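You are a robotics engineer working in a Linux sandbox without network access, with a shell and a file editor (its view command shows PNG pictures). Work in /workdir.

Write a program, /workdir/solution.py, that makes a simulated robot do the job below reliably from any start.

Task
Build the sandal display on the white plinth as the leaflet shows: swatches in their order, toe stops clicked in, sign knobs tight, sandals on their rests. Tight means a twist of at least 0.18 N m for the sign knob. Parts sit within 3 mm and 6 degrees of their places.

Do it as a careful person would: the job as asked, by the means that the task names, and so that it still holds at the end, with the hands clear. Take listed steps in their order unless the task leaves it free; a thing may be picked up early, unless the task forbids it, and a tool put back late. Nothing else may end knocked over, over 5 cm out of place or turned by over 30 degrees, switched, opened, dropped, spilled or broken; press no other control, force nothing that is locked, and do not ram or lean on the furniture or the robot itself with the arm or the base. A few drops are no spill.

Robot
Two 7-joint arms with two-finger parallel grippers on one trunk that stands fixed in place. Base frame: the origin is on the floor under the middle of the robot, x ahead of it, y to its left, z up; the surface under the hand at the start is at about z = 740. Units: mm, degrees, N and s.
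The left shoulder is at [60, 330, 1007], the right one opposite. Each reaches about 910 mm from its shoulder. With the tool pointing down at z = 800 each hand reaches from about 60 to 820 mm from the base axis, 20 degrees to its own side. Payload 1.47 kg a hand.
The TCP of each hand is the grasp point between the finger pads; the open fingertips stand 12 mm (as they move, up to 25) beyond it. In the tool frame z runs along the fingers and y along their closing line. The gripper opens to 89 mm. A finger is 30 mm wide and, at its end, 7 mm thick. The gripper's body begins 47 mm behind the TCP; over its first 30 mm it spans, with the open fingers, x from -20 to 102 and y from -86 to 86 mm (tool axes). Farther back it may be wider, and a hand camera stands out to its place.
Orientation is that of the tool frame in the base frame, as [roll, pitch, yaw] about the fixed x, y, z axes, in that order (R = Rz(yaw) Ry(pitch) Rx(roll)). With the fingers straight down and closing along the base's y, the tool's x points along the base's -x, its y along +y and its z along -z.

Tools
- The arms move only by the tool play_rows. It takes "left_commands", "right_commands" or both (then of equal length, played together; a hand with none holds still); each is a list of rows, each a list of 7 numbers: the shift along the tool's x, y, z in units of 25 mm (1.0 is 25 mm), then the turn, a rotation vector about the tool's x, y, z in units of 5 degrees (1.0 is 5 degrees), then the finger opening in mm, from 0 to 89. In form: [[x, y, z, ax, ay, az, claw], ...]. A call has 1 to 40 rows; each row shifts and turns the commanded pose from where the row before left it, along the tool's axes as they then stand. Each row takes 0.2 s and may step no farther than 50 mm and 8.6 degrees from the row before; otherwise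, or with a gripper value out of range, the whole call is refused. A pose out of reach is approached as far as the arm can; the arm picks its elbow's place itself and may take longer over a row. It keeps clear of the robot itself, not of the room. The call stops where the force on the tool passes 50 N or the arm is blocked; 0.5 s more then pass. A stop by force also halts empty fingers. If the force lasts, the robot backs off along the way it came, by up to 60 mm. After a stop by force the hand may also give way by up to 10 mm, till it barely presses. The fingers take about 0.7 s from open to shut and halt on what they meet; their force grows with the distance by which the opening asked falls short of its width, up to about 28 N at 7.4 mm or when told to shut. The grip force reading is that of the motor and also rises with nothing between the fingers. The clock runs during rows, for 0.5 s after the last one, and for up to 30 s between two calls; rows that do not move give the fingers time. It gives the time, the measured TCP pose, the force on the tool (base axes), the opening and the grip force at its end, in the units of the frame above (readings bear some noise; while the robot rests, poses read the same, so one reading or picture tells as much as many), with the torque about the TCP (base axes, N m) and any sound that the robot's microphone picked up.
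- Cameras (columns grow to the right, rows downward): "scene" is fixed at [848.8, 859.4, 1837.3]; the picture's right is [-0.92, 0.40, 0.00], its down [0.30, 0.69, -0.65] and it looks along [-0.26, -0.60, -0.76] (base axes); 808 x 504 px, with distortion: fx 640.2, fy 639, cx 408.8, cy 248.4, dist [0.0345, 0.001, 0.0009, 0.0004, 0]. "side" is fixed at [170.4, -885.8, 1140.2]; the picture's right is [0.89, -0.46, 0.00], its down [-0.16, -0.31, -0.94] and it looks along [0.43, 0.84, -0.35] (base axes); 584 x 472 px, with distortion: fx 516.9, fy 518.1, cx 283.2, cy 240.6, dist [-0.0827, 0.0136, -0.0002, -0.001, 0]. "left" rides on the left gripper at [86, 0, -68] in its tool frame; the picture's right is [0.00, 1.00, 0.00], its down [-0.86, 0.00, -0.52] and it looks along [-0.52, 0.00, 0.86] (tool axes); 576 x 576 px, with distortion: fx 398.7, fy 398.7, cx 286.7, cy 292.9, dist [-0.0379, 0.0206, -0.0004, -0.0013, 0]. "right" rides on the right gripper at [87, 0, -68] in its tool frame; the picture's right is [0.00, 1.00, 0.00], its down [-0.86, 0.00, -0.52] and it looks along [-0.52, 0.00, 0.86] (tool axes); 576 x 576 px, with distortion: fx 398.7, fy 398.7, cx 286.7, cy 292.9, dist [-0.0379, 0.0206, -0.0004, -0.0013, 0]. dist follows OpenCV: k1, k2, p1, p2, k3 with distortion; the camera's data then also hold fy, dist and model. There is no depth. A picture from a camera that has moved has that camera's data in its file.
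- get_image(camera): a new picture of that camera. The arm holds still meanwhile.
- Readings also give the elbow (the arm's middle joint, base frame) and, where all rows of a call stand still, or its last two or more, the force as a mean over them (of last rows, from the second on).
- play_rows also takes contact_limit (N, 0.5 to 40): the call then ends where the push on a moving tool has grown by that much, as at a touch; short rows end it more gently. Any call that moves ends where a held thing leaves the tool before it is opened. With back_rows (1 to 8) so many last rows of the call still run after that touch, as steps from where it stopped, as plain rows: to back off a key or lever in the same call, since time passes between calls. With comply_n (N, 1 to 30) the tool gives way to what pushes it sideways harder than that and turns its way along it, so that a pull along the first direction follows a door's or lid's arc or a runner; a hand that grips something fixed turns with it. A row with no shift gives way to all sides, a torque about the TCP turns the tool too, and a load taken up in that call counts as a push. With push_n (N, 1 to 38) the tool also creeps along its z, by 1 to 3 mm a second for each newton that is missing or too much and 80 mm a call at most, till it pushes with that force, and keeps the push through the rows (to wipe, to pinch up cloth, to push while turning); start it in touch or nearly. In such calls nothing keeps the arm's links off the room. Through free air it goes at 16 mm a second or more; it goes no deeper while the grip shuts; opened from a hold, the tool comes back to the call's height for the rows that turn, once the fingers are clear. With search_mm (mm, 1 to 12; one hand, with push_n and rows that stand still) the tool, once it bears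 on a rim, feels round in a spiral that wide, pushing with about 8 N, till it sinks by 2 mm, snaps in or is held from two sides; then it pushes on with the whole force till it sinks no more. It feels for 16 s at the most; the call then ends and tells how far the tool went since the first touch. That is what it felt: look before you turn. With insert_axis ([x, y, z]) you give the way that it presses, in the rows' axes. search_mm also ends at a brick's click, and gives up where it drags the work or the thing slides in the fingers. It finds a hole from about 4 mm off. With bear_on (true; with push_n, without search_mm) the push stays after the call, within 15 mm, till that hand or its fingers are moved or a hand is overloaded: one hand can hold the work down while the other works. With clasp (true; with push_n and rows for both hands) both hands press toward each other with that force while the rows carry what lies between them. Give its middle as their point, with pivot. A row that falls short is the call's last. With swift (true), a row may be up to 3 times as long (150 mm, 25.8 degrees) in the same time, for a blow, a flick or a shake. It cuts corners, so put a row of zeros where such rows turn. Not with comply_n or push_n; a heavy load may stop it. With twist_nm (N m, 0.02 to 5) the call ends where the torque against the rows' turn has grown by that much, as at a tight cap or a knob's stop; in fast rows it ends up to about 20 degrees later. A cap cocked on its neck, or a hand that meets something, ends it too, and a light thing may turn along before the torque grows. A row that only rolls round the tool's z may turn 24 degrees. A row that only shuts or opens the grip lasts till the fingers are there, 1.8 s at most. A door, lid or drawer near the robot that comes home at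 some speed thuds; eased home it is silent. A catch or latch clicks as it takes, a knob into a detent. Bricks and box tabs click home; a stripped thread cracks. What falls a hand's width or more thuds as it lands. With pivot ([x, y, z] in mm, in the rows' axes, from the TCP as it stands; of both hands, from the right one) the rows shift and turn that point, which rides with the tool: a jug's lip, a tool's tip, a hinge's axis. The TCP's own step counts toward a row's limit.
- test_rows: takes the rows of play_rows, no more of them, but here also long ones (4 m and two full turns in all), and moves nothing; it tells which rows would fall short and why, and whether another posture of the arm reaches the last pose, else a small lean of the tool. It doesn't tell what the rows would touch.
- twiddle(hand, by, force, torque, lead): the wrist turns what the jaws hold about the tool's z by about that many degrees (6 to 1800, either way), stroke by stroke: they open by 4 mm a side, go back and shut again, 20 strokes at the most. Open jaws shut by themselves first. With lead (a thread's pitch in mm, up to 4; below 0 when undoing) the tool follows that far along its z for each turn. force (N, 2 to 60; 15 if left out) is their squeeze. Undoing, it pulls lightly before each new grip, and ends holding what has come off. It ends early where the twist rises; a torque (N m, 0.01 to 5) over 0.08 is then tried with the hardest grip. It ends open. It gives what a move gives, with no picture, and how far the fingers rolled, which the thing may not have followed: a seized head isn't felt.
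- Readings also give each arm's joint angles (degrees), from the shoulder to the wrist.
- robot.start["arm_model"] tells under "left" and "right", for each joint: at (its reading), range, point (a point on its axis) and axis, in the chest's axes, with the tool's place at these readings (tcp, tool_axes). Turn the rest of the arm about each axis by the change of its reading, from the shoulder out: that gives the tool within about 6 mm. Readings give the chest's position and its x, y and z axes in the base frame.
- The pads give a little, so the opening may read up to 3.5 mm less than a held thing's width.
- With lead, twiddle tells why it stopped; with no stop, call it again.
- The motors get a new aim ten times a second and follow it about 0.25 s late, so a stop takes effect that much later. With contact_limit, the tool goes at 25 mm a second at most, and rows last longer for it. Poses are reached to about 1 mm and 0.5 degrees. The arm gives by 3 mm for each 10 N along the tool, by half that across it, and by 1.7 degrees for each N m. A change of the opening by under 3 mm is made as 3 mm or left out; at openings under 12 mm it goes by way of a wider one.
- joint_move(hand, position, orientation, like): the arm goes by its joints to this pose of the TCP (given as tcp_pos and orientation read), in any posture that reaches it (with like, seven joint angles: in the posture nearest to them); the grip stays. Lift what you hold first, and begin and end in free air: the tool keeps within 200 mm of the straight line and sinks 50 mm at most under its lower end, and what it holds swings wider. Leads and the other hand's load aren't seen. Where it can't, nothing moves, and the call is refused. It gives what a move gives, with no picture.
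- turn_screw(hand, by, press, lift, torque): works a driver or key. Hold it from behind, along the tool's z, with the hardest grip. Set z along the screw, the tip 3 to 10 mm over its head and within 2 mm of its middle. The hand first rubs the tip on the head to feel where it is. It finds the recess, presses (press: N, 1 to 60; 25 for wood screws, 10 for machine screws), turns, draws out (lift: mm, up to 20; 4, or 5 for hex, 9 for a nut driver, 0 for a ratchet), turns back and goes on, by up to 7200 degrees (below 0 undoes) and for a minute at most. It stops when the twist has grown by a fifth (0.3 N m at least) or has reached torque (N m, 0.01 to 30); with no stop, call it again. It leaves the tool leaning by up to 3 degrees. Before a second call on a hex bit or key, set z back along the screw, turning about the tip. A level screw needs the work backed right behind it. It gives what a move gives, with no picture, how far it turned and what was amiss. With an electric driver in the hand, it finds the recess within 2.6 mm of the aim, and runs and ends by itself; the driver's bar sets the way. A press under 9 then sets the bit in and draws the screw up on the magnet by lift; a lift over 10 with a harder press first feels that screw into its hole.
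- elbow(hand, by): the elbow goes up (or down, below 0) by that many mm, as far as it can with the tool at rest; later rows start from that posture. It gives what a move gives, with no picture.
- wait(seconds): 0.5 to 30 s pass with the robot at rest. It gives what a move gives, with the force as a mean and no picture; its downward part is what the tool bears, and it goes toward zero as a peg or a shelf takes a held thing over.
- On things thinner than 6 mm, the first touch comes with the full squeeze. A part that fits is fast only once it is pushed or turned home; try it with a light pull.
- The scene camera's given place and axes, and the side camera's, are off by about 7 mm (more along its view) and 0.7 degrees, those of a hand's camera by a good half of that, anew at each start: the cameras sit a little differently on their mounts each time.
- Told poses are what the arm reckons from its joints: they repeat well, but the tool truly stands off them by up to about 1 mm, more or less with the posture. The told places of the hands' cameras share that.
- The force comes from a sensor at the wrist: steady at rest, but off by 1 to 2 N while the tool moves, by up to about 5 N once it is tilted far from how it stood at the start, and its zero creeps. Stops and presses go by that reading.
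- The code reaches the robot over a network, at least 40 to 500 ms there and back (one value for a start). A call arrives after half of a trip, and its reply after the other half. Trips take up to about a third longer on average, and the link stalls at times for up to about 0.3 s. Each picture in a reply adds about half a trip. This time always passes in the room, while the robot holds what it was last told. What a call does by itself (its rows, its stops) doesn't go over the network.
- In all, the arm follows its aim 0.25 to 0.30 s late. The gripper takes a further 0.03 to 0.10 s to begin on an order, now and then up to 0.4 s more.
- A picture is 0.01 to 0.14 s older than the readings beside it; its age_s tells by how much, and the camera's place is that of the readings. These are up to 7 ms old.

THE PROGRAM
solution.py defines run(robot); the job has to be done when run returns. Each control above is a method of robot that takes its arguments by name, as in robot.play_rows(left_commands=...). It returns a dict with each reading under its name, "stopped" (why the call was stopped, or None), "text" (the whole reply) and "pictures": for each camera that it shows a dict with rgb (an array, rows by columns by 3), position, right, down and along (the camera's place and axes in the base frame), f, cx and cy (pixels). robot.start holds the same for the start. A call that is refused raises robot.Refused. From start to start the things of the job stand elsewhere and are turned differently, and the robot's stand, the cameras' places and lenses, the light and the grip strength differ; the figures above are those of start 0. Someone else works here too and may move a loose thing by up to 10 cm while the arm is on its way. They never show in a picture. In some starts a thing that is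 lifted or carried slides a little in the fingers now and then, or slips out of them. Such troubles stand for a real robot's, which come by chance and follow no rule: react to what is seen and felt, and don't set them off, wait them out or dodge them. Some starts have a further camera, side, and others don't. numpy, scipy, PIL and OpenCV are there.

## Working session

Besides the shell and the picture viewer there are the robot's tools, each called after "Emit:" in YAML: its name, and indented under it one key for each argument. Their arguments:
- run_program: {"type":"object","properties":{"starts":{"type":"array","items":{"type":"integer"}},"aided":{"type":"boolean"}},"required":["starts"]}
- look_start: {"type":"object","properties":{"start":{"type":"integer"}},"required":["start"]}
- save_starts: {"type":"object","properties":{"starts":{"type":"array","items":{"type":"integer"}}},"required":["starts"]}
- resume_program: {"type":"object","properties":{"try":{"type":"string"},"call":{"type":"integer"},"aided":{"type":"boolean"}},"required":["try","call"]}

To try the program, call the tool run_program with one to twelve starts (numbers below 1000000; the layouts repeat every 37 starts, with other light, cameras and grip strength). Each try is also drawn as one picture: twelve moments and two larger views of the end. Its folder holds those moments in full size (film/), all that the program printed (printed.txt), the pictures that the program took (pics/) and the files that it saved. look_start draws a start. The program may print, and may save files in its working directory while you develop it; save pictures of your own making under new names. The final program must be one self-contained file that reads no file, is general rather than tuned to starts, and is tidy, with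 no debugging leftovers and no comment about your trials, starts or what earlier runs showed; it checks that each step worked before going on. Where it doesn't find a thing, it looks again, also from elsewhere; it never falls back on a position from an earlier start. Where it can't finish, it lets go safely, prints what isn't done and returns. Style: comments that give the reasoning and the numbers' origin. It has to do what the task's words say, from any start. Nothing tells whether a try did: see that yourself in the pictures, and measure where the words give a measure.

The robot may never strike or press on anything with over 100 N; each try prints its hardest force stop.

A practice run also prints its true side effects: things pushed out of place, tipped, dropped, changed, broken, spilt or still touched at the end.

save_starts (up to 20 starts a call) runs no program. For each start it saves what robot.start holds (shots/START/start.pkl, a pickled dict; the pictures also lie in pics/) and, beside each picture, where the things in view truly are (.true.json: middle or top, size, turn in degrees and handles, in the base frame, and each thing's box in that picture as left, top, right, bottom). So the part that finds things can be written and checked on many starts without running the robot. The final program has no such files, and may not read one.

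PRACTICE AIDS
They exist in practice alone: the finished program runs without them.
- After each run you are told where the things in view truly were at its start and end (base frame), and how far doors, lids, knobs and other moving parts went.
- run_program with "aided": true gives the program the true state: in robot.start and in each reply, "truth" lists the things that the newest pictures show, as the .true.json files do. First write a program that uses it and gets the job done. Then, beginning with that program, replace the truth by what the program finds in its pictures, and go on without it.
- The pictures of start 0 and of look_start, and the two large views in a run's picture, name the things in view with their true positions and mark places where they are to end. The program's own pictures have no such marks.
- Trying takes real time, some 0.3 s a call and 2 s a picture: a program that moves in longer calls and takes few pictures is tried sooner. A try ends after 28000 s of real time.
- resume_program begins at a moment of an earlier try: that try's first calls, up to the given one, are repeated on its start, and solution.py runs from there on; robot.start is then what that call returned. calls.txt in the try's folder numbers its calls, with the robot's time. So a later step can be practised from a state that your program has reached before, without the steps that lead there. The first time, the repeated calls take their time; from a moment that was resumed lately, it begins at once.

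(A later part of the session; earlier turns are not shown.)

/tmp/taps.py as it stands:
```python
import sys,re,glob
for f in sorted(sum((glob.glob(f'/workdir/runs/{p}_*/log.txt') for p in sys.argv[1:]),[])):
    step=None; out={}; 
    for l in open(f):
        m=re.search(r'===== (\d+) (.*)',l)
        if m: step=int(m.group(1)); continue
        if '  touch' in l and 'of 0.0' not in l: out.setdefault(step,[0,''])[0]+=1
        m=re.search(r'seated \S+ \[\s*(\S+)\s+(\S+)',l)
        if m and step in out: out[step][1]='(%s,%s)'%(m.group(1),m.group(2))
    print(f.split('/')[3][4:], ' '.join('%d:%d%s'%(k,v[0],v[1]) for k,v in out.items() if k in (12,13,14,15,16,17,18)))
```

Emit:
run_program:
  starts: [315,317,318,319,320,321,322,323,324]
  aided: true

```text
start 315: the program ran to its end; ended at 1670 s after 1056 calls; force stops 0; side effects: none; picture: runs/038_start315/film.png
truly, at the start (base frame, mm): yellow leather swatch middle [753.0, -295.0, 761.0], turned 90.0 degrees; black leather swatch middle [709.0, -558.0, 752.0], turned 0.0 degrees; green leather swatch middle [708.0, -322.0, 761.0], turned 4.0 degrees; red leather swatch middle [783.0, -532.0, 761.0], turned -121.0 degrees; blue leather swatch middle [753.0, -407.0, 761.0], turned 90.0 degrees; ticket holder middle [490.0, -500.0, 762.0], turned 113.0 degrees; display ticket middle [453.0, 302.0, 773.0], turned -90.0 degrees; short post middle [615.0, 305.0, 787.0], turned 90.0 degrees; shoe rest middle [564.0, 220.0, 781.0], turned -180.0 degrees; sign pole middle [670.0, 305.0, 853.0], turned 90.0 degrees; chalk two-strap sandal middle [565.0, 116.0, 774.0], turned -180.0 degrees; long post middle [615.0, -515.0, 802.0], turned 90.0 degrees; shoe rest middle [564.0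, -430.0, 781.0], turned -180.0 degrees; sign pole middle [670.0, -515.0, 853.0], turned 90.0 degrees; chalk two-strap sandal middle [565.0, -325.0, 774.0], turned -180.0 degrees; display sign middle [753.0, 200.0, 777.0], turned -90.0 degrees
truly, at the end (base frame, mm): yellow leather swatch middle [470.0, 18.0, 769.0], turned 95.0 degrees; black leather swatch middle [516.0, 18.0, 769.0], turned 112.0 degrees; green leather swatch middle [562.0, 17.0, 769.0], turned 9.0 degrees; red leather swatch middle [608.0, 18.0, 769.0], turned -115.0 degrees; blue leather swatch middle [654.0, 18.0, 769.0], turned 98.0 degrees; ticket holder middle [463.0, -219.0, 770.0], turned 90.0 degrees; display ticket middle [462.0, -218.0, 793.0], turned -90.0 degrees; short post middle [594.0, -55.0, 802.0], turned 90.0 degrees; shoe rest middle [572.0, -55.0, 839.0], turned -180.0 degrees; sign pole middle [734.0, 13.0, 867.0], turned 87.0 degrees; chalk two-strap sandal middle [589.0, -55.0, 872.0], turned -180.0 degrees; long post middle [594.0, -155.0, 817.0], turned 90.0 degrees; shoe rest middle [571.0, -155.0, 869.0], turned -180.0 degrees; sign pole middle [734.0, -223.0, 867.0], turned 87.0 degrees; chalk two-strap sandal middle [587.0, -156.0, 902.0], turned -180.0 degrees; display sign middle [733.0, -104.0, 928.0], turned -90.0 degrees
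The left sign knob is tight, at 0.26 N m after 6.1 turns.
The right sign knob is tight, at 0.24 N m after 6.2 turns.
DONE cpu 140 t 1670 calls 1056

start 317: the program ran to its end; ended at 2166 s after 1213 calls; force stops 0; side effects: none; picture: runs/038_start317/film.png
truly, at the start (base frame, mm): yellow leather swatch middle [678.0, 18.0, 761.0], turned 166.0 degrees; black leather swatch middle [417.0, -422.0, 753.0], turned -179.0 degrees; green leather swatch middle [616.0, -202.0, 761.0], turned -81.0 degrees; red leather swatch middle [699.0, -293.0, 752.0], turned 158.0 degrees; blue leather swatch middle [670.0, -137.0, 761.0], turned -153.0 degrees; ticket holder middle [352.0, -360.0, 762.0], turned -90.0 degrees; display ticket middle [353.0, 452.0, 773.0], turned -90.0 degrees; short post middle [515.0, 455.0, 787.0], turned 90.0 degrees; shoe rest middle [464.0, 370.0, 781.0], turned -180.0 degrees; sign pole middle [570.0, 455.0, 853.0], turned 90.0 degrees; chalk two-strap sandal middle [465.0, 265.0, 774.0], turned -180.0 degrees; long post middle [515.0, -365.0, 802.0], turned 90.0 degrees; shoe rest middle [464.0, -280.0, 781.0], turned -180.0 degrees; sign pole middle [570.0, -365.0, 853.0], turned 90.0 degrees; chalk two-strap sandal middle [465.0, -175.0, 774.0], turned -180.0 degrees; display sign middle [653.0, 350.0, 777.0], turned -90.0 degrees
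truly, at the end (base frame, mm): yellow leather swatch middle [368.0, 166.0, 769.0], turned 165.0 degrees; black leather swatch middle [414.0, 166.0, 769.0], turned 176.0 degrees; green leather swatch middle [461.0, 165.0, 769.0], turned -82.0 degrees; red leather swatch middle [507.0, 166.0, 769.0], turned 161.0 degrees; blue leather swatch middle [553.0, 167.0, 769.0], turned -137.0 degrees; ticket holder middle [363.0, -72.0, 770.0], turned -90.0 degrees; display ticket middle [363.0, -71.0, 793.0], turned -90.0 degrees; short post middle [493.0, 93.0, 802.0], turned 90.0 degrees; shoe rest middle [471.0, 93.0, 839.0], turned -180.0 degrees; sign pole middle [633.0, 162.0, 867.0], turned 89.0 degrees; chalk two-strap sandal middle [488.0, 93.0, 872.0], turned 180.0 degrees; long post middle [493.0, -7.0, 817.0], turned 90.0 degrees; shoe rest middle [471.0, -7.0, 869.0], turned -180.0 degrees; sign pole middle [635.0, -74.0, 867.0], turned 88.0 degrees; chalk two-strap sandal middle [488.0, -6.0, 902.0], turned -180.0 degrees; display sign middle [634.0, 45.0, 928.0], turned -89.0 degrees
Setback: the left arm did not get there: stopped in row 10 (left hand): the held thing left the tool; the commanded pose is now the measured one.
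The left sign knob is tight, at 0.27 N m after 6.1 turns.
The right sign knob is tight, at 0.27 N m after 6.2 turns.
DONE cpu 178 t 2166 calls 1213

start 318: the program ran to its end; ended at 1362 s after 852 calls; force stops 0; side effects: none; picture: runs/038_start318/film.png
truly, at the start (base frame, mm): yellow leather swatch middle [603.0, -95.0, 761.0], turned 90.0 degrees; black leather swatch middle [570.0, -253.0, 761.0], turned -26.0 degrees; green leather swatch middle [622.0, -359.0, 752.0], turned -9.0 degrees; red leather swatch middle [632.0, -199.0, 761.0], turned 141.0 degrees; blue leather swatch middle [405.0, -376.0, 752.0], turned -153.0 degrees; ticket holder middle [302.0, -310.0, 762.0], turned -90.0 degrees; display ticket middle [303.0, 502.0, 773.0], turned -90.0 degrees; short post middle [465.0, 505.0, 787.0], turned 90.0 degrees; shoe rest middle [414.0, 420.0, 781.0], turned -180.0 degrees; sign pole middle [520.0, 505.0, 853.0], turned 90.0 degrees; chalk two-strap sandal middle [415.0, 316.0, 774.0], turned -180.0 degrees; long post middle [465.0, -315.0, 802.0], turned 90.0 degrees; shoe rest middle [414.0, -230.0, 781.0], turned -180.0 degrees; sign pole middle [520.0, -315.0, 853.0], turned 90.0 degrees; chalk two-strap sandal middle [415.0, -125.0, 774.0], turned -180.0 degrees; display sign middle [603.0, 400.0, 777.0], turned -90.0 degrees
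truly, at the end (base frame, mm): yellow leather swatch middle [320.0, 218.0, 769.0], turned 93.0 degrees; black leather swatch middle [366.0, 218.0, 769.0], turned -33.0 degrees; green leather swatch middle [412.0, 218.0, 769.0], turned -3.0 degrees; red leather swatch middle [459.0, 218.0, 769.0], turned 146.0 degrees; blue leather swatch middle [504.0, 218.0, 769.0], turned -144.0 degrees; ticket holder middle [313.0, -18.0, 770.0], turned -90.0 degrees; display ticket middle [313.0, -19.0, 793.0], turned -90.0 degrees; short post middle [444.0, 146.0, 802.0], turned 90.0 degrees; shoe rest middle [422.0, 146.0, 839.0], turned -180.0 degrees; sign pole middle [584.0, 214.0, 867.0], turned 89.0 degrees; chalk two-strap sandal middle [438.0, 146.0, 872.0], turned -180.0 degrees; long post middle [444.0, 46.0, 817.0], turned 90.0 degrees; shoe rest middle [421.0, 46.0, 869.0], turned -180.0 degrees; sign pole middle [584.0, -23.0, 867.0], turned 88.0 degrees; chalk two-strap sandal middle [437.0, 46.0, 902.0], turned -180.0 degrees; display sign middle [584.0, 96.0, 928.0], turned -89.0 degrees
The left sign knob is tight, at 0.27 N m after 6.2 turns.
The right sign knob is tight, at 0.28 N m after 6.1 turns.
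DONE cpu 120 t 1362 calls 852

start 319: the program ran to its end; ended at 1791 s after 1143 calls; force stops 0; side effects: none; picture: runs/038_start319/film.png
truly, at the start (base frame, mm): yellow leather swatch middle [712.0, -298.0, 761.0], turned -90.0 degrees; black leather swatch middle [718.0, -515.0, 761.0], turned 171.0 degrees; green leather swatch middle [822.0, -383.0, 753.0], turned -89.0 degrees; red leather swatch middle [768.0, -283.0, 761.0], turned 15.0 degrees; blue leather swatch middle [781.0, -445.0, 761.0], turned -25.0 degrees; ticket holder middle [496.0, -495.0, 762.0], turned 30.0 degrees; display ticket middle [453.0, 302.0, 773.0], turned -90.0 degrees; short post middle [615.0, 305.0, 787.0], turned 90.0 degrees; shoe rest middle [564.0, 220.0, 781.0], turned -180.0 degrees; sign pole middle [670.0, 305.0, 853.0], turned 90.0 degrees; chalk two-strap sandal middle [565.0, 116.0, 774.0], turned -180.0 degrees; long post middle [615.0, -515.0, 802.0], turned 90.0 degrees; shoe rest middle [564.0, -430.0, 781.0], turned -180.0 degrees; sign pole middle [670.0, -515.0, 853.0], turned 90.0 degrees; chalk two-strap sandal middle [565.0, -325.0, 774.0], turned -180.0 degrees; display sign middle [753.0, 200.0, 777.0], turned -90.0 degrees
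truly, at the end (base frame, mm): yellow leather swatch middle [470.0, 18.0, 769.0], turned -90.0 degrees; black leather swatch middle [516.0, 19.0, 769.0], turned 137.0 degrees; green leather swatch middle [563.0, 19.0, 769.0], turned -96.0 degrees; red leather swatch middle [608.0, 18.0, 769.0], turned 22.0 degrees; blue leather swatch middle [655.0, 19.0, 769.0], turned -22.0 degrees; ticket holder middle [464.0, -218.0, 770.0], turned 90.0 degrees; display ticket middle [463.0, -217.0, 793.0], turned -90.0 degrees; short post middle [594.0, -54.0, 802.0], turned 90.0 degrees; shoe rest middle [572.0, -54.0, 839.0], turned -180.0 degrees; sign pole middle [734.0, 13.0, 867.0], turned 87.0 degrees; chalk two-strap sandal middle [588.0, -56.0, 872.0], turned -179.0 degrees; long post middle [594.0, -155.0, 817.0], turned 90.0 degrees; shoe rest middle [571.0, -154.0, 869.0], turned -180.0 degrees; sign pole middle [734.0, -223.0, 867.0], turned 88.0 degrees; chalk two-strap sandal middle [587.0, -154.0, 902.0], turned -180.0 degrees; display sign middle [735.0, -104.0, 928.0], turned -90.0 degrees
The left sign knob is tight, at 0.26 N m after 6.2 turns.
The right sign knob is tight, at 0.27 N m after 6.1 turns.
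DONE cpu 140 t 1791 calls 1143

start 320: the program ran to its end; ended at 1413 s after 895 calls; force stops 0; side effects: none; picture: runs/038_start320/film.png
truly, at the start (base frame, mm): yellow leather swatch middle [681.0, -179.0, 761.0], turned -172.0 degrees; black leather swatch middle [733.0, -393.0, 761.0], turned -102.0 degrees; green leather swatch middle [692.0, -259.0, 761.0], turned 3.0 degrees; red leather swatch middle [666.0, -431.0, 761.0], turned -104.0 degrees; blue leather swatch middle [703.0, -307.0, 761.0], turned 90.0 degrees; ticket holder middle [417.0, -476.0, 752.0], turned 178.0 degrees; display ticket middle [403.0, 402.0, 773.0], turned -90.0 degrees; short post middle [565.0, 405.0, 787.0], turned 90.0 degrees; shoe rest middle [514.0, 320.0, 781.0], turned -180.0 degrees; sign pole middle [620.0, 405.0, 853.0], turned 90.0 degrees; chalk two-strap sandal middle [515.0, 216.0, 774.0], turned -180.0 degrees; long post middle [565.0, -415.0, 802.0], turned 90.0 degrees; shoe rest middle [514.0, -330.0, 781.0], turned -180.0 degrees; sign pole middle [620.0, -415.0, 853.0], turned 90.0 degrees; chalk two-strap sandal middle [515.0, -225.0, 774.0], turned -180.0 degrees; display sign middle [703.0, 300.0, 777.0], turned -90.0 degrees
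truly, at the end (base frame, mm): yellow leather swatch middle [420.0, 118.0, 769.0], turned -145.0 degrees; black leather swatch middle [466.0, 118.0, 769.0], turned -92.0 degrees; green leather swatch middle [513.0, 118.0, 769.0], turned 5.0 degrees; red leather swatch middle [558.0, 118.0, 769.0], turned -128.0 degrees; blue leather swatch middle [604.0, 118.0, 769.0], turned 89.0 degrees; ticket holder middle [413.0, -119.0, 770.0], turned -90.0 degrees; display ticket middle [412.0, -119.0, 793.0], turned -90.0 degrees; short post middle [544.0, 45.0, 802.0], turned 90.0 degrees; shoe rest middle [522.0, 45.0, 839.0], turned -180.0 degrees; sign pole middle [684.0, 114.0, 867.0], turned 88.0 degrees; chalk two-strap sandal middle [539.0, 45.0, 872.0], turned 179.0 degrees; long post middle [544.0, -55.0, 817.0], turned 90.0 degrees; shoe rest middle [521.0, -55.0, 869.0], turned 180.0 degrees; sign pole middle [684.0, -123.0, 867.0], turned 87.0 degrees; chalk two-strap sandal middle [538.0, -56.0, 902.0], turned -179.0 degrees; display sign middle [683.0, -4.0, 928.0], turned -90.0 degrees
The left sign knob is tight, at 0.26 N m after 6.1 turns.
The right sign knob is tight, at 0.26 N m after 6.2 turns.
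DONE cpu 135 t 1413 calls 895

start 321: the program ran to its end; ended at 1684 s after 1083 calls; force stops 0; side effects: none; picture: runs/038_start321/film.png
truly, at the start (base frame, mm): yellow leather swatch middle [730.0, 200.0, 761.0], turned -95.0 degrees; black leather swatch middle [703.0, -263.0, 761.0], turned 90.0 degrees; green leather swatch middle [667.0, -106.0, 761.0], turned -153.0 degrees; red leather swatch middle [721.0, -304.0, 761.0], turned 168.0 degrees; blue leather swatch middle [703.0, -207.0, 761.0], turned 90.0 degrees; ticket holder middle [369.0, -324.0, 761.0], turned 9.0 degrees; display ticket middle [403.0, 502.0, 773.0], turned -90.0 degrees; short post middle [565.0, 505.0, 787.0], turned 90.0 degrees; shoe rest middle [514.0, 420.0, 781.0], turned -180.0 degrees; sign pole middle [620.0, 505.0, 853.0], turned 90.0 degrees; chalk two-strap sandal middle [515.0, 315.0, 774.0], turned -180.0 degrees; long post middle [565.0, -315.0, 802.0], turned 90.0 degrees; shoe rest middle [514.0, -230.0, 781.0], turned -180.0 degrees; sign pole middle [620.0, -315.0, 853.0], turned 90.0 degrees; chalk two-strap sandal middle [515.0, -125.0, 774.0], turned -180.0 degrees; display sign middle [703.0, 400.0, 777.0], turned -90.0 degrees
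truly, at the end (base frame, mm): yellow leather swatch middle [420.0, 217.0, 769.0], turned -123.0 degrees; black leather swatch middle [467.0, 217.0, 769.0], turned 94.0 degrees; green leather swatch middle [512.0, 217.0, 769.0], turned -163.0 degrees; red leather swatch middle [558.0, 217.0, 769.0], turned 150.0 degrees; blue leather swatch middle [605.0, 218.0, 769.0], turned 108.0 degrees; ticket holder middle [413.0, -19.0, 770.0], turned -90.0 degrees; display ticket middle [413.0, -20.0, 793.0], turned -90.0 degrees; short post middle [544.0, 145.0, 802.0], turned 90.0 degrees; shoe rest middle [522.0, 145.0, 839.0], turned 180.0 degrees; sign pole middle [684.0, 213.0, 867.0], turned 89.0 degrees; chalk two-strap sandal middle [538.0, 146.0, 872.0], turned 180.0 degrees; long post middle [544.0, 45.0, 817.0], turned 90.0 degrees; shoe rest middle [521.0, 45.0, 869.0], turned -180.0 degrees; sign pole middle [684.0, -23.0, 867.0], turned 87.0 degrees; chalk two-strap sandal middle [537.0, 46.0, 902.0], turned -179.0 degrees; display sign middle [684.0, 95.0, 928.0], turned -90.0 degrees
The left sign knob is tight, at 0.24 N m after 6.2 turns.
The right sign knob is tight, at 0.25 N m after 6.4 turns.
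DONE cpu 127 t 1684 calls 1083

start 322: the program ran to its end; ended at 638 s after 441 calls; force stops 0; side effects: none; picture: runs/038_start322/film.png
truly, at the start (base frame, mm): yellow leather swatch middle [713.0, -146.0, 761.0], turned 40.0 degrees; black leather swatch middle [513.0, -350.0, 761.0], turned -167.0 degrees; green leather swatch middle [799.0, -400.0, 756.0], turned 9.0 degrees; red leather swatch middle [801.0, -264.0, 755.0], turned 9.0 degrees; blue leather swatch middle [784.0, -317.0, 761.0], turned -6.0 degrees; ticket holder middle [432.0, -381.0, 762.0], turned -125.0 degrees; display ticket middle [453.0, 452.0, 773.0], turned -90.0 degrees; short post middle [615.0, 455.0, 787.0], turned 90.0 degrees; shoe rest middle [564.0, 370.0, 781.0], turned -180.0 degrees; sign pole middle [670.0, 455.0, 853.0], turned 90.0 degrees; chalk two-strap sandal middle [565.0, 266.0, 774.0], turned -180.0 degrees; long post middle [615.0, -365.0, 802.0], turned 90.0 degrees; shoe rest middle [564.0, -280.0, 781.0], turned -180.0 degrees; sign pole middle [670.0, -365.0, 853.0], turned 90.0 degrees; chalk two-strap sandal middle [565.0, -175.0, 774.0], turned -180.0 degrees; display sign middle [753.0, 350.0, 777.0], turned -90.0 degrees
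truly, at the end (base frame, mm): yellow leather swatch middle [469.0, 168.0, 769.0], turned 39.0 degrees; black leather swatch middle [516.0, 168.0, 769.0], turned -161.0 degrees; green leather swatch middle [562.0, 169.0, 769.0], turned 52.0 degrees; red leather swatch middle [607.0, 168.0, 769.0], turned 69.0 degrees; blue leather swatch middle [653.0, 168.0, 769.0], turned 47.0 degrees; ticket holder middle [464.0, -69.0, 770.0], turned -90.0 degrees; display ticket middle [462.0, -70.0, 793.0], turned -90.0 degrees; short post middle [615.0, 455.0, 787.0], turned 90.0 degrees; shoe rest middle [564.0, 370.0, 781.0], turned -180.0 degrees; sign pole middle [670.0, 455.0, 853.0], turned 90.0 degrees; chalk two-strap sandal middle [565.0, 266.0, 774.0], turned -180.0 degrees; long post middle [615.0, -365.0, 802.0], turned 90.0 degrees; shoe rest middle [564.0, -280.0, 781.0], turned -180.0 degrees; sign pole middle [670.0, -365.0, 853.0], turned 90.0 degrees; chalk two-strap sandal middle [565.0, -175.0, 774.0], turned -180.0 degrees; display sign middle [753.0, 350.0, 777.0], turned -90.0 degrees
FAILED at 7 ticket: Trouble('the ticket does not stay upright') cpu 111 t 638 calls 441

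start 323: the program ran to its end; ended at 1512 s after 968 calls; force stops 0; side effects: none; picture: runs/038_start323/film.png
truly, at the start (base frame, mm): yellow leather swatch middle [626.0, -251.0, 761.0], turned -157.0 degrees; black leather swatch middle [618.0, -339.0, 761.0], turned 150.0 degrees; green leather swatch middle [697.0, -197.0, 756.0], turned 78.0 degrees; red leather swatch middle [621.0, -427.0, 753.0], turned -4.0 degrees; blue leather swatch middle [700.0, -243.0, 752.0], turned -98.0 degrees; ticket holder middle [333.0, -421.0, 752.0], turned 155.0 degrees; display ticket middle [353.0, 452.0, 773.0], turned -90.0 degrees; short post middle [515.0, 455.0, 787.0], turned 90.0 degrees; shoe rest middle [464.0, 370.0, 781.0], turned -180.0 degrees; sign pole middle [570.0, 455.0, 853.0], turned 90.0 degrees; chalk two-strap sandal middle [465.0, 266.0, 774.0], turned -180.0 degrees; long post middle [515.0, -365.0, 802.0], turned 90.0 degrees; shoe rest middle [464.0, -280.0, 781.0], turned -180.0 degrees; sign pole middle [570.0, -365.0, 853.0], turned 90.0 degrees; chalk two-strap sandal middle [465.0, -175.0, 774.0], turned -180.0 degrees; display sign middle [653.0, 350.0, 777.0], turned -90.0 degrees
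truly, at the end (base frame, mm): yellow leather swatch middle [370.0, 168.0, 769.0], turned -156.0 degrees; black leather swatch middle [416.0, 168.0, 769.0], turned 139.0 degrees; green leather swatch middle [462.0, 168.0, 769.0], turned 91.0 degrees; red leather swatch middle [507.0, 168.0, 769.0], turned 74.0 degrees; blue leather swatch middle [554.0, 168.0, 769.0], turned -104.0 degrees; ticket holder middle [364.0, -69.0, 770.0], turned -90.0 degrees; display ticket middle [363.0, -69.0, 793.0], turned -90.0 degrees; short post middle [494.0, 95.0, 802.0], turned 90.0 degrees; shoe rest middle [472.0, 95.0, 839.0], turned -180.0 degrees; sign pole middle [634.0, 163.0, 867.0], turned 88.0 degrees; chalk two-strap sandal middle [487.0, 95.0, 872.0], turned 179.0 degrees; long post middle [494.0, -5.0, 817.0], turned 90.0 degrees; shoe rest middle [471.0, -5.0, 869.0], turned -180.0 degrees; sign pole middle [634.0, -73.0, 867.0], turned 87.0 degrees; chalk two-strap sandal middle [488.0, -5.0, 902.0], turned -179.0 degrees; display sign middle [634.0, 46.0, 928.0], turned -90.0 degrees
The left sign knob is tight, at 0.27 N m after 6.2 turns.
The right sign knob is tight, at 0.26 N m after 6.2 turns.
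DONE cpu 160 t 1512 calls 968

start 324: the program ran to its end; ended at 2030 s after 1033 calls; force stops 0; side effects: none; picture: runs/038_start324/film.png
truly, at the start (base frame, mm): yellow leather swatch middle [696.0, -273.0, 761.0], turned -79.0 degrees; black leather swatch middle [749.0, -455.0, 752.0], turned 80.0 degrees; green leather swatch middle [688.0, -409.0, 761.0], turned 3.0 degrees; red leather swatch middle [613.0, -510.0, 752.0], turned -117.0 degrees; blue leather swatch middle [751.0, -393.0, 755.0], turned 15.0 degrees; ticket holder middle [384.0, -484.0, 762.0], turned 68.0 degrees; display ticket middle [403.0, 352.0, 773.0], turned -90.0 degrees; short post middle [565.0, 355.0, 787.0], turned 90.0 degrees; shoe rest middle [514.0, 270.0, 781.0], turned -180.0 degrees; sign pole middle [620.0, 355.0, 853.0], turned 90.0 degrees; chalk two-strap sandal middle [515.0, 166.0, 774.0], turned -180.0 degrees; long post middle [565.0, -465.0, 802.0], turned 90.0 degrees; shoe rest middle [482.0, -406.0, 772.0], turned -176.0 degrees; sign pole middle [620.0, -465.0, 853.0], turned 90.0 degrees; chalk two-strap sandal middle [515.0, -275.0, 774.0], turned -180.0 degrees; display sign middle [703.0, 250.0, 777.0], turned -90.0 degrees
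truly, at the end (base frame, mm): yellow leather swatch middle [421.0, 69.0, 769.0], turned -80.0 degrees; black leather swatch middle [466.0, 68.0, 769.0], turned 82.0 degrees; green leather swatch middle [512.0, 68.0, 769.0], turned -6.0 degrees; red leather swatch middle [558.0, 69.0, 769.0], turned -105.0 degrees; blue leather swatch middle [605.0, 69.0, 769.0], turned 25.0 degrees; ticket holder middle [413.0, -168.0, 770.0], turned 90.0 degrees; display ticket middle [413.0, -169.0, 793.0], turned -90.0 degrees; short post middle [544.0, -5.0, 802.0], turned 90.0 degrees; shoe rest middle [522.0, -4.0, 839.0], turned 180.0 degrees; sign pole middle [684.0, 63.0, 867.0], turned 88.0 degrees; chalk two-strap sandal middle [538.0, -5.0, 872.0], turned 179.0 degrees; long post middle [544.0, -104.0, 817.0], turned 90.0 degrees; shoe rest middle [521.0, -104.0, 869.0], turned -180.0 degrees; sign pole middle [684.0, -173.0, 867.0], turned 87.0 degrees; chalk two-strap sandal middle [537.0, -103.0, 902.0], turned -179.0 degrees; display sign middle [685.0, -54.0, 928.0], turned -90.0 degrees
Setback: the right shoe rest is not where it was.
The left sign knob is tight, at 0.27 N m after 6.2 turns.
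The right sign knob is tight, at 0.30 N m after 6.2 turns.
DONE cpu 149 t 2030 calls 1033
```

```bash
cd /workdir; sed -n '/===== 6/,$p' runs/038_start322/log.txt | cut -c1-220 | head -120; cat /tmp/last.py
```

```text
 269  417 ===== 6 ticket holder
 275  424 examine ticket holder [('ticket holder', 0.67, 2), ('ticket holder', 0.66, 5), ('ticket holder', 0.3, 7), ('ticket holder', 0.21, 90), ('right sign knob', 0.28, 102), ('right sign knob', 0.26, 72), ('right sign
 275  424 doubles [370.  90. 156.  90.]
 275  424 located ticket holder (array([-162.4, -426.4,   -2.1]), 1.8, 145.2, '{err [0.7 0.1 0.3] tilt 2/0 yaw 145/-125}')
 275  424 miss ticket holder 313.7 -7.2 34.9 {err [0.7 0.1 0.3] tilt 2/0 yaw 145/-125}
 276  424 plan ticket holder right 1.4 grip 24 [ 0.   0.  38.3] 0 open 40.0 headings 58 90 way True
 279  430 confirm ticket holder 0.71 627.48 [-0.6  0.2 -0.1] [ 0.5 -0.4 -0.2]
 282  434 gripped ticket holder 24.0 24 {err [0.  0.2 0.3] tilt 2/0 yaw -35/-125}
 283  436   load 0.3
 286  439 in hand ticket holder 0.67 0.68 536 sunk 0.1 0.5 {err [-0.1 -0.8  0.1] tilt 0/2 yaw -0/-90} {err [-0.5 -0.8  0. ] tilt 1/2 yaw -0/-90}
 289  443   touch 1.7 of 8.0 [-0.1 -0.7  1.7] [ 0.2 -0.2 -0.2]
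 290  444   seated 1.6 [ 0.3 -0.2  1.6] [ 0.1 -0.8  0.2]
 298  452 examine ticket holder [('ticket holder', 0.83, 2), ('ticket holder', 0.48, 1), ('ticket holder', 0.3, 91), ('ticket holder', 0.23, 87), ('right sign knob', 0.29, 81), ('right sign knob', 0.28, 104), ('right sig
 298  452 doubles [507. 111. 267. 179.]
 298  452 located ticket holder (array([-131.5, -114.2,    5.4]), 1.9, -0.0, '{err [ 0.7  0.3 -0.1] tilt 2/0 yaw -0/-90}')
 298  452 miss ticket holder 0.7 0.4 1.9 {err [ 0.7  0.3 -0.1] tilt 2/0 yaw -0/-90}
 298  452 ===== 7 ticket
 298  452 miss ticket 520.8 -20.4 5.9 {err [-0.9 -0.4 -0.5] tilt 4/3 yaw 0/-90}
 302  460 plan ticket left 4.2 grip 2 [ 0.   0.  50.6] 0 open 18.0 headings 91 91 way True
 305  463 confirm ticket 0.6 276.71 [ 0.9  0.6 -0. ] [-0.1  0.1  0.8]
 308  468 gripped ticket 1.5 2 {err [ 0.1  0.2 -0.5] tilt 4/3 yaw 1/-90}
 309  468   load 0.2
 312  472 in hand ticket 0.66 0.7 132 sunk 1.3 -0.1 {err [-0.3 -0.2 -0.8] tilt 2/2 yaw -0/-90} {err [ 0.5 -0.3 -2. ] tilt 2/2 yaw -0/-90}
 312  472 confirm ticket holder 0.83 358.78 [ 0.4 -0.5  0. ] [0.  0.  0.1]
 317  479   touch 4.1 of 11.0 [-0.7 -0.1  4.1] [ 0.8 -0.2  0. ]
 318  480   seated -0.6 [-0.2 -0.6 -0.6] [-0.4  0.8  3.5]
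 321  483 confirm ticket 0.56 192.85 [-1.7  0.3 -0. ] [ 0.1  0.5 -4.6]
 321  483 miss ticket 1.6 -0.0 4.6 {err [-0.2  1.1 -0.1] tilt 1/7 yaw -4/-90}
 326  491 confirm ticket holder 0.55 367.77 [-0.3  0.4 -0. ] [-0.  0. -0.]
 326  491 ticket lean -4.63 0.67 {err [-0.5  0.6 -0.3] tilt 6/7 yaw 0/-90}
 327  491 plan ticket right 0.3 grip 2 [ 0.   0.  50.6] 0 open 18.0 headings -91 -91 way True
 336  504 miss ticket 0.3 0.0 0.0 {err [ 1.3  1.2 -0.1] tilt 2/7 yaw 0/-90}
 340  508 confirm ticket holder 0.64 375.99 [ 0.   0.4 -0. ] [-0.   0.   0.2]
 340  508 ticket lean -4.49 0.67 {err [-0.3  0.9 -0.3] tilt 6/7 yaw 0/-90}
 341  508 plan ticket right 0.3 grip 2 [ 0.   0.  50.6] 0 open 18.0 headings -91 -91 way True
 350  522 miss ticket 0.3 0.0 0.0 {err [ 1.3  1.7 -0.1] tilt 2/7 yaw 0/-90}
 353  525 confirm ticket holder 0.63 376.16 [ 0.3 -0.2 -0. ] [-0.  0.  0.]
 353  525 ticket lean -4.65 0.67 {err [-0.1  0.8 -0.3] tilt 6/7 yaw 0/-90}
 354  525 plan ticket right 0.3 grip 2 [ 0.   0.  50.6] 0 open 18.0 headings -91 -91 way True
 360  535 miss ticket 0.3 0.0 0.0 {err [ 1.6  1.5 -0.1] tilt 2/7 yaw 0/-90}
 363  538 confirm ticket holder 0.6 376.05 [ 0.2 -0.  -0. ] [-0.   0.  -0.1]
 363  538 ticket lean -4.26 0.67 {err [ 0.1  0.8 -0.3] tilt 6/6 yaw 0/-90}
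 364  538 plan ticket right 0.3 grip 2 [ 0.   0.  50.6] 0 open 18.0 headings -91 -91 way True
 373  551 miss ticket 0.3 0.0 0.0 {err [ 1.8  1.5 -0.1] tilt 2/6 yaw 0/-90}
 376  554 confirm ticket holder 0.61 375.75 [-0.4  0.1  0. ] [ 0. -0.  0.]
 376  554 ticket lean -4.51 0.69 {err [-0.2  0.7 -0.3] tilt 6/7 yaw 0/-90}
 377  554 plan ticket right 0.3 grip 2 [ 0.   0.  50.6] 0 open 18.0 headings -91 -91 way True
 384  565 miss ticket 0.3 0.0 0.0 {err [ 1.5  1.5 -0.1] tilt 2/7 yaw 0/-90}
 387  568 confirm ticket holder 0.42 375.01 [-0.3  0.  -0. ] [ 0.   0.  -0.1]
 387  568 ticket lean -3.29 0.66 {err [-0.1  0.9 -0.1] tilt 5/5 yaw 0/-90}
 388  568 plan ticket right 0.3 grip 2 [ 0.   0.  50.6] 0 open 18.0 headings -91 -91 way True
 394  578 miss ticket 0.2 0.0 0.0 {err [ 1.1  1.6 -0.1] tilt 2/5 yaw 0/-90}
 397  582 confirm ticket holder 0.62 375.83 [ 0.2 -0.3 -0. ] [ 0.  0. -0.]
 397  582 ticket lean -4.65 0.69 {err [-0.3  0.5 -0.3] tilt 6/7 yaw 0/-90}
 398  582 plan ticket right 0.3 grip 2 [ 0.   0.  50.6] 0 open 18.0 headings -91 -91 way True
 407  594 miss ticket 0.3 0.0 0.0 {err [ 1.4  1.3 -0.1] tilt 2/7 yaw 0/-90}
 410  598 confirm ticket holder 0.63 374.91 [ 0.2  0.3 -0. ] [ 0.   0.  -0.1]
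 410  598 ticket lean -4.75 0.68 {err [-0.1  0.8 -0.3] tilt 6/7 yaw -0/-90}
 411  598 plan ticket right 0.3 grip 2 [ 0.   0.  50.6] 0 open 18.0 headings -91 -91 way True
 417  608 miss ticket 0.3 0.0 0.0 {err [ 1.7  1.6 -0.1] tilt 2/7 yaw -0/-90}
 420  611 confirm ticket holder 0.63 375.52 [-0.1 -0.3 -0. ] [ 0.   0.  -0.1]
 420  611 ticket lean -4.58 0.67 {err [-0.2  0.7 -0.3] tilt 6/7 yaw -0/-90}
 421  611 plan ticket right 0.3 grip 2 [ 0.   0.  50.6] 0 open 18.0 headings -91 -91 way True
 428  622 miss ticket 0.3 0.0 0.0 {err [ 1.5  1.3 -0.1] tilt 2/7 yaw -0/-90}
 431  625 confirm ticket holder 0.6 375.15 [ 0.  0. -0.] [-0.  0.  0.]
 431  625 ticket lean -4.61 0.66 {err [-0.2  0.6 -0.3] tilt 6/7 yaw -0/-90}
 432  625 plan ticket right 0.3 grip 2 [ 0.   0.  50.6] 0 open 18.0 headings -91 -91 way True
 441  638 Traceback (most recent call last):
  File "solution.py", line 3092, in run
    work()
    ~~~~^^
  File "solution.py", line 2775, in set_ticket
    raise Trouble('the ticket does not stay upright')
<run_path>.Trouble: the ticket does not stay upright

exec(open('/workdir/dev/lib.py').read())
for run in sys.argv[1:]:
    D=run_data(run); kit=D['final']['kit']; last={}
    for v in D['views']:
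        for t in v['truth'] or []:
            c=apply(inverse(kit),np.array(t['centre']))
            if abs(c[1])<150: last[(t['name'],c[1]>0 if any(k in t['name'] for k in ('rest','pole','sandal')) else 0)]=(v['call'],c.round(1),t['tilt'],t['yaw'])
    print(run, ' | '.join('%s %s t%d y%d'%(k[0].split()[-1],x[1],x[2],x[3]) for k,x in sorted(last.items()) if 'swatch' not in k[0]))
```

```bash
cd /workdir; python /tmp/last.py runs/038_*; python /tmp/taps.py 038; grep -h " rod " runs/038_*/log.txt | cut -c1-200; grep -h "  load" runs/038_*/log.txt | awk '{print $4}' | sort -n | sed -n '1,3p;$p'; grep -h "ticket lean" runs/038_*/log.txt | cut -c1-150
```

```text
start315 12:1(0.1,0.4) 13:1(-0.3,0.2) 14:1(-0.1,-0.6) 15:2(1.,0.4) 16:1(-0.5,2.7) 17:1(0.7,-0.7) 18:1(0.1,0.1)
start317 12:2(0.8,0.1) 13:1(0.2,-0.1) 14:6(1.3,-1.4) 15:6(0.8,-1.4) 16:1(-0.2,0.3) 17:1(-0.2,-0.5) 18:52(0.8,-0.3)
start318 12:1(-0.1,0.1) 13:4(-0.9,1.3) 14:1(0.2,-0.1) 15:2(1.1,-0.8) 16:1(0.7,-0.3) 17:1(0.2,0.2) 18:1(0.,-0.7)
start319 12:1(0.5,0.1) 13:1(0.1,0.1) 14:1(0.5,0.1) 15:1(0.,0.) 16:1(0.7,-0.1) 17:1(0.4,-0.9) 18:1(0.1,0.3)
start320 12:1(-0.1,-0.6) 13:4(-1.2,1.1) 14:1(0.8,0.6) 15:1(0.,-0.4) 16:1(0.4,0.6) 17:1(-0.1,-0.7) 18:1(-0.2,1.)
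start321 12:1(-0.4,0.3) 13:1(-0.3,-0.6) 14:6(0.7,-0.8) 15:2(1.9,0.4) 16:1(0.6,-1.5) 17:2(1.8,0.5) 18:2(1.1,-0.7)
start322 
start323 12:1(0.,0.3) 13:1(0.2,-0.2) 14:2(1.,-0.2) 15:1(0.4,0.5) 16:1(-0.1,0.3) 17:1(0.3,-0.1) 18:1(-0.6,-0.4)
start324 12:1(-0.9,-0.) 13:1(0.2,-0.8) 14:1(-0.3,-0.3) 15:2(2.,0.1) 16:1(0.3,0.2) 17:5(-0.5,-1.4) 18:5(-0.7,-0.8)
 578  880 rod 0.55 [ -0.5  -0.4 205. ] [array([ 0.4, -0. , -0.9]), array([ 0.4, -0.2, -0.9])] {err [-0.6 -0.   0.1] tilt 0/0 yaw -1/90}
 806 1257 rod 0.56 [  0.7  -0.4 205. ] [array([ 0.4, -0. , -0.9]), array([ 0.2,  0.4, -0.9])] {err [-0.5 -0.2 -0.2] tilt 0/0 yaw -1/90}
 699 1230 rod 0.68 [  0.5  -0.5 205. ] [array([ 0.4, -0. , -0.9]), array([-0.1, -0.5, -0.9])] {err [-0.9 -0.3  0.3] tilt 0/0 yaw -3/90}
 793 1450 rod 0.47 [  0.3  -0.5 205. ] [array([ 0.4, -0.1, -0.9]), array([ 0.1,  0.5, -0.9])] {err [-0.9 -0.3  0.2] tilt 0/0 yaw -2/90}
 575  835 rod 0.65 [  0.9  -0.1 205. ] [array([ 0.4,  0.1, -0.9]), array([-0. , -0.5, -0.9])] {err [1.1 0.2 0.4] tilt 0/0 yaw -1/90}
 701 1079 rod 0.66 [  1.4   0.2 205. ] [array([ 0.5,  0. , -0.9]), array([-0. ,  0.5, -0.9])] {err [1.6 0.5 0.4] tilt 0/0 yaw -1/90}
 634  972 rod 0.6 [  0.   -0.1 205. ] [array([ 0.4, -0. , -0.9]), array([ 0.4, -0.2, -0.9])] {err [ 0.1 -0.9  0.2] tilt 0/0 yaw -0/90}
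 923 1424 rod 0.58 [  1.1  -0.7 205. ] [array([ 0.4, -0. , -0.9]), array([ 0.2,  0.4, -0.9])] {err [-0.1 -0.5  0.1] tilt 0/0 yaw -1/90}
 625  917 rod 0.56 [  0.2   0.3 205. ] [array([ 0.4, -0.1, -0.9]), array([ 0.1, -0.4, -0.9])] {err [ 0.3 -0.5  0.1] tilt 0/0 yaw 0/90}
 720 1111 rod 0.53 [  0.8  -0.5 205. ] [array([ 0.4,  0. , -0.9]), array([ 0.1,  0.4, -0.9])] {err [-0.3 -0.5  0.2] tilt 0/0 yaw 2/90}
 671  997 rod 0.66 [  0.1   0.2 205. ] [array([ 0.5,  0. , -0.9]), array([ 0. , -0.4, -0.9])] {err [-0.3  0.5  0.4] tilt 0/0 yaw 2/90}
 777 1215 rod 0.6 [  0.1   0.4 205. ] [array([ 0.8,  0.1, -0.6]), array([-0.1,  0.2, -1. ])] {err [-0.4  0.5  0.4] tilt 0/0 yaw 1/90}
 692 1006 rod 0.62 [  0.5   0.  205. ] [array([ 0.4, -0. , -0.9]), array([-0.1, -0.5, -0.9])] {err [-0.   0.5  0.2] tilt 0/0 yaw -3/90}
 814 1231 rod 0.52 [  0.3   0.1 205. ] [array([ 0.4, -0.1, -0.9]), array([ 0.1,  0.5, -0.9])] {err [-0.   0.4  0.1] tilt 0/0 yaw -2/90}
 634 1205 rod 0.54 [  1.4  -0.  205. ] [array([ 0.4, -0.1, -0.9]), array([ 0.1, -0.4, -0.9])] {err [1.  1.1 0.7] tilt 0/0 yaw 2/90}
 848 1640 rod 0.69 [  2.1   0.1 205. ] [array([ 0.4,  0. , -0.9]), array([-0. ,  0.5, -0.9])] {err [ 0.6 -0.  -0.7] tilt 0/0 yaw 1/90}
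-0.5
-0.4
-0.4
2.0
 278  433 ticket lean -0.89 0.72 {err [ 0.3 -0.8 -0.5] tilt 1/0 yaw -0/-90}
1054 1666 ticket lean -0.93 0.76 {err [ 0.6 -1.  -0.5] tilt 1/0 yaw -0/-90}
 329  616 ticket lean 0.41 0.59 {err [ 0.1 -1.5  0.2] tilt 0/0 yaw 0/-90}
1211 2161 ticket lean -0.01 0.62 {err [ 0.1 -4.7  0.2] tilt 0/0 yaw 1/-90}
 298  453 ticket lean -0.54 0.63 {err [ 0.1  0.1 -0.4] tilt 0/0 yaw 0/-90}
 850 1358 ticket lean -0.53 0.67 {err [ 1.  -0.6 -0.4] tilt 0/0 yaw 0/-90}
 325  512 ticket lean -1.81 0.72 {err [ 1.  -0.  -0.1] tilt 1/1 yaw 0/-90}
1141 1787 ticket lean -1.73 0.71 {err [ 0.6 -0.7 -0.1] tilt 2/1 yaw 0/-90}
 320  491 ticket lean -0.79 0.62 {err [ 0.7 -0.3 -0.2] tilt 1/0 yaw 0/-90}
 893 1409 ticket lean -0.79 0.62 {err [ 0.9 -1.4 -0.2] tilt 1/0 yaw 0/-90}
 344  534 ticket lean -4.6 0.74 {err [0.2 1.  0.1] tilt 4/5 yaw -0/-90}
 357  550 ticket lean 0.49 0.7 {err [0.7 0.2 0.2] tilt 1/0 yaw -0/-90}
1081 1680 ticket lean 0.35 0.7 {err [0.6 0.2 0.1] tilt 1/0 yaw -0/-90}
 326  491 ticket lean -4.63 0.67 {err [-0.5  0.6 -0.3] tilt 6/7 yaw 0/-90}
 340  508 ticket lean -4.49 0.67 {err [-0.3  0.9 -0.3] tilt 6/7 yaw 0/-90}
 353  525 ticket lean -4.65 0.67 {err [-0.1  0.8 -0.3] tilt 6/7 yaw 0/-90}
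 363  538 ticket lean -4.26 0.67 {err [ 0.1  0.8 -0.3] tilt 6/6 yaw 0/-90}
 376  554 ticket lean -4.51 0.69 {err [-0.2  0.7 -0.3] tilt 6/7 yaw 0/-90}
 387  568 ticket lean -3.29 0.66 {err [-0.1  0.9 -0.1] tilt 5/5 yaw 0/-90}
 397  582 ticket lean -4.65 0.69 {err [-0.3  0.5 -0.3] tilt 6/7 yaw 0/-90}
 410  598 ticket lean -4.75 0.68 {err [-0.1  0.8 -0.3] tilt 6/7 yaw -0/-90}
 420  611 ticket lean -4.58 0.67 {err [-0.2  0.7 -0.3] tilt 6/7 yaw -0/-90}
 431  625 ticket lean -4.61 0.66 {err [-0.2  0.6 -0.3] tilt 6/7 yaw -0/-90}
 365  565 ticket lean 4.64 0.6 {err [-0.1  0.8 -0.3] tilt 4/5 yaw 0/-90}
 378  580 ticket lean -6.09 0.72 {err [-0.2  0.9 -0.3] tilt 6/6 yaw 0/-90}
 391  595 ticket lean 4.43 0.6 {err [-0.3  0.8 -0.3] tilt 4/4 yaw 0/-90}
 404  610 ticket lean -0.32 0.63 {err [ 0.3  0.9 -0.1] tilt 0/0 yaw 0/-90}
 966 1508 ticket lean -0.22 0.67 {err [ 0.5 -0.2 -0.1] tilt 0/0 yaw -0/-90}
 318  608 ticket lean -0.35 0.5 {err [ 0.2  1.  -0.3] tilt 1/0 yaw 0/-90}
1031 2025 ticket lean -0.38 0.62 {err [ 0.2  0.1 -0.3] tilt 0/0 yaw 0/-90}Traceback (most recent call last):
  File "/tmp/last.py", line 3, in <module>
    D=run_data(run); kit=D['final']['kit']; last={}
  File "<string>", line 52, in run_data
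IndexError: list index out of range
```

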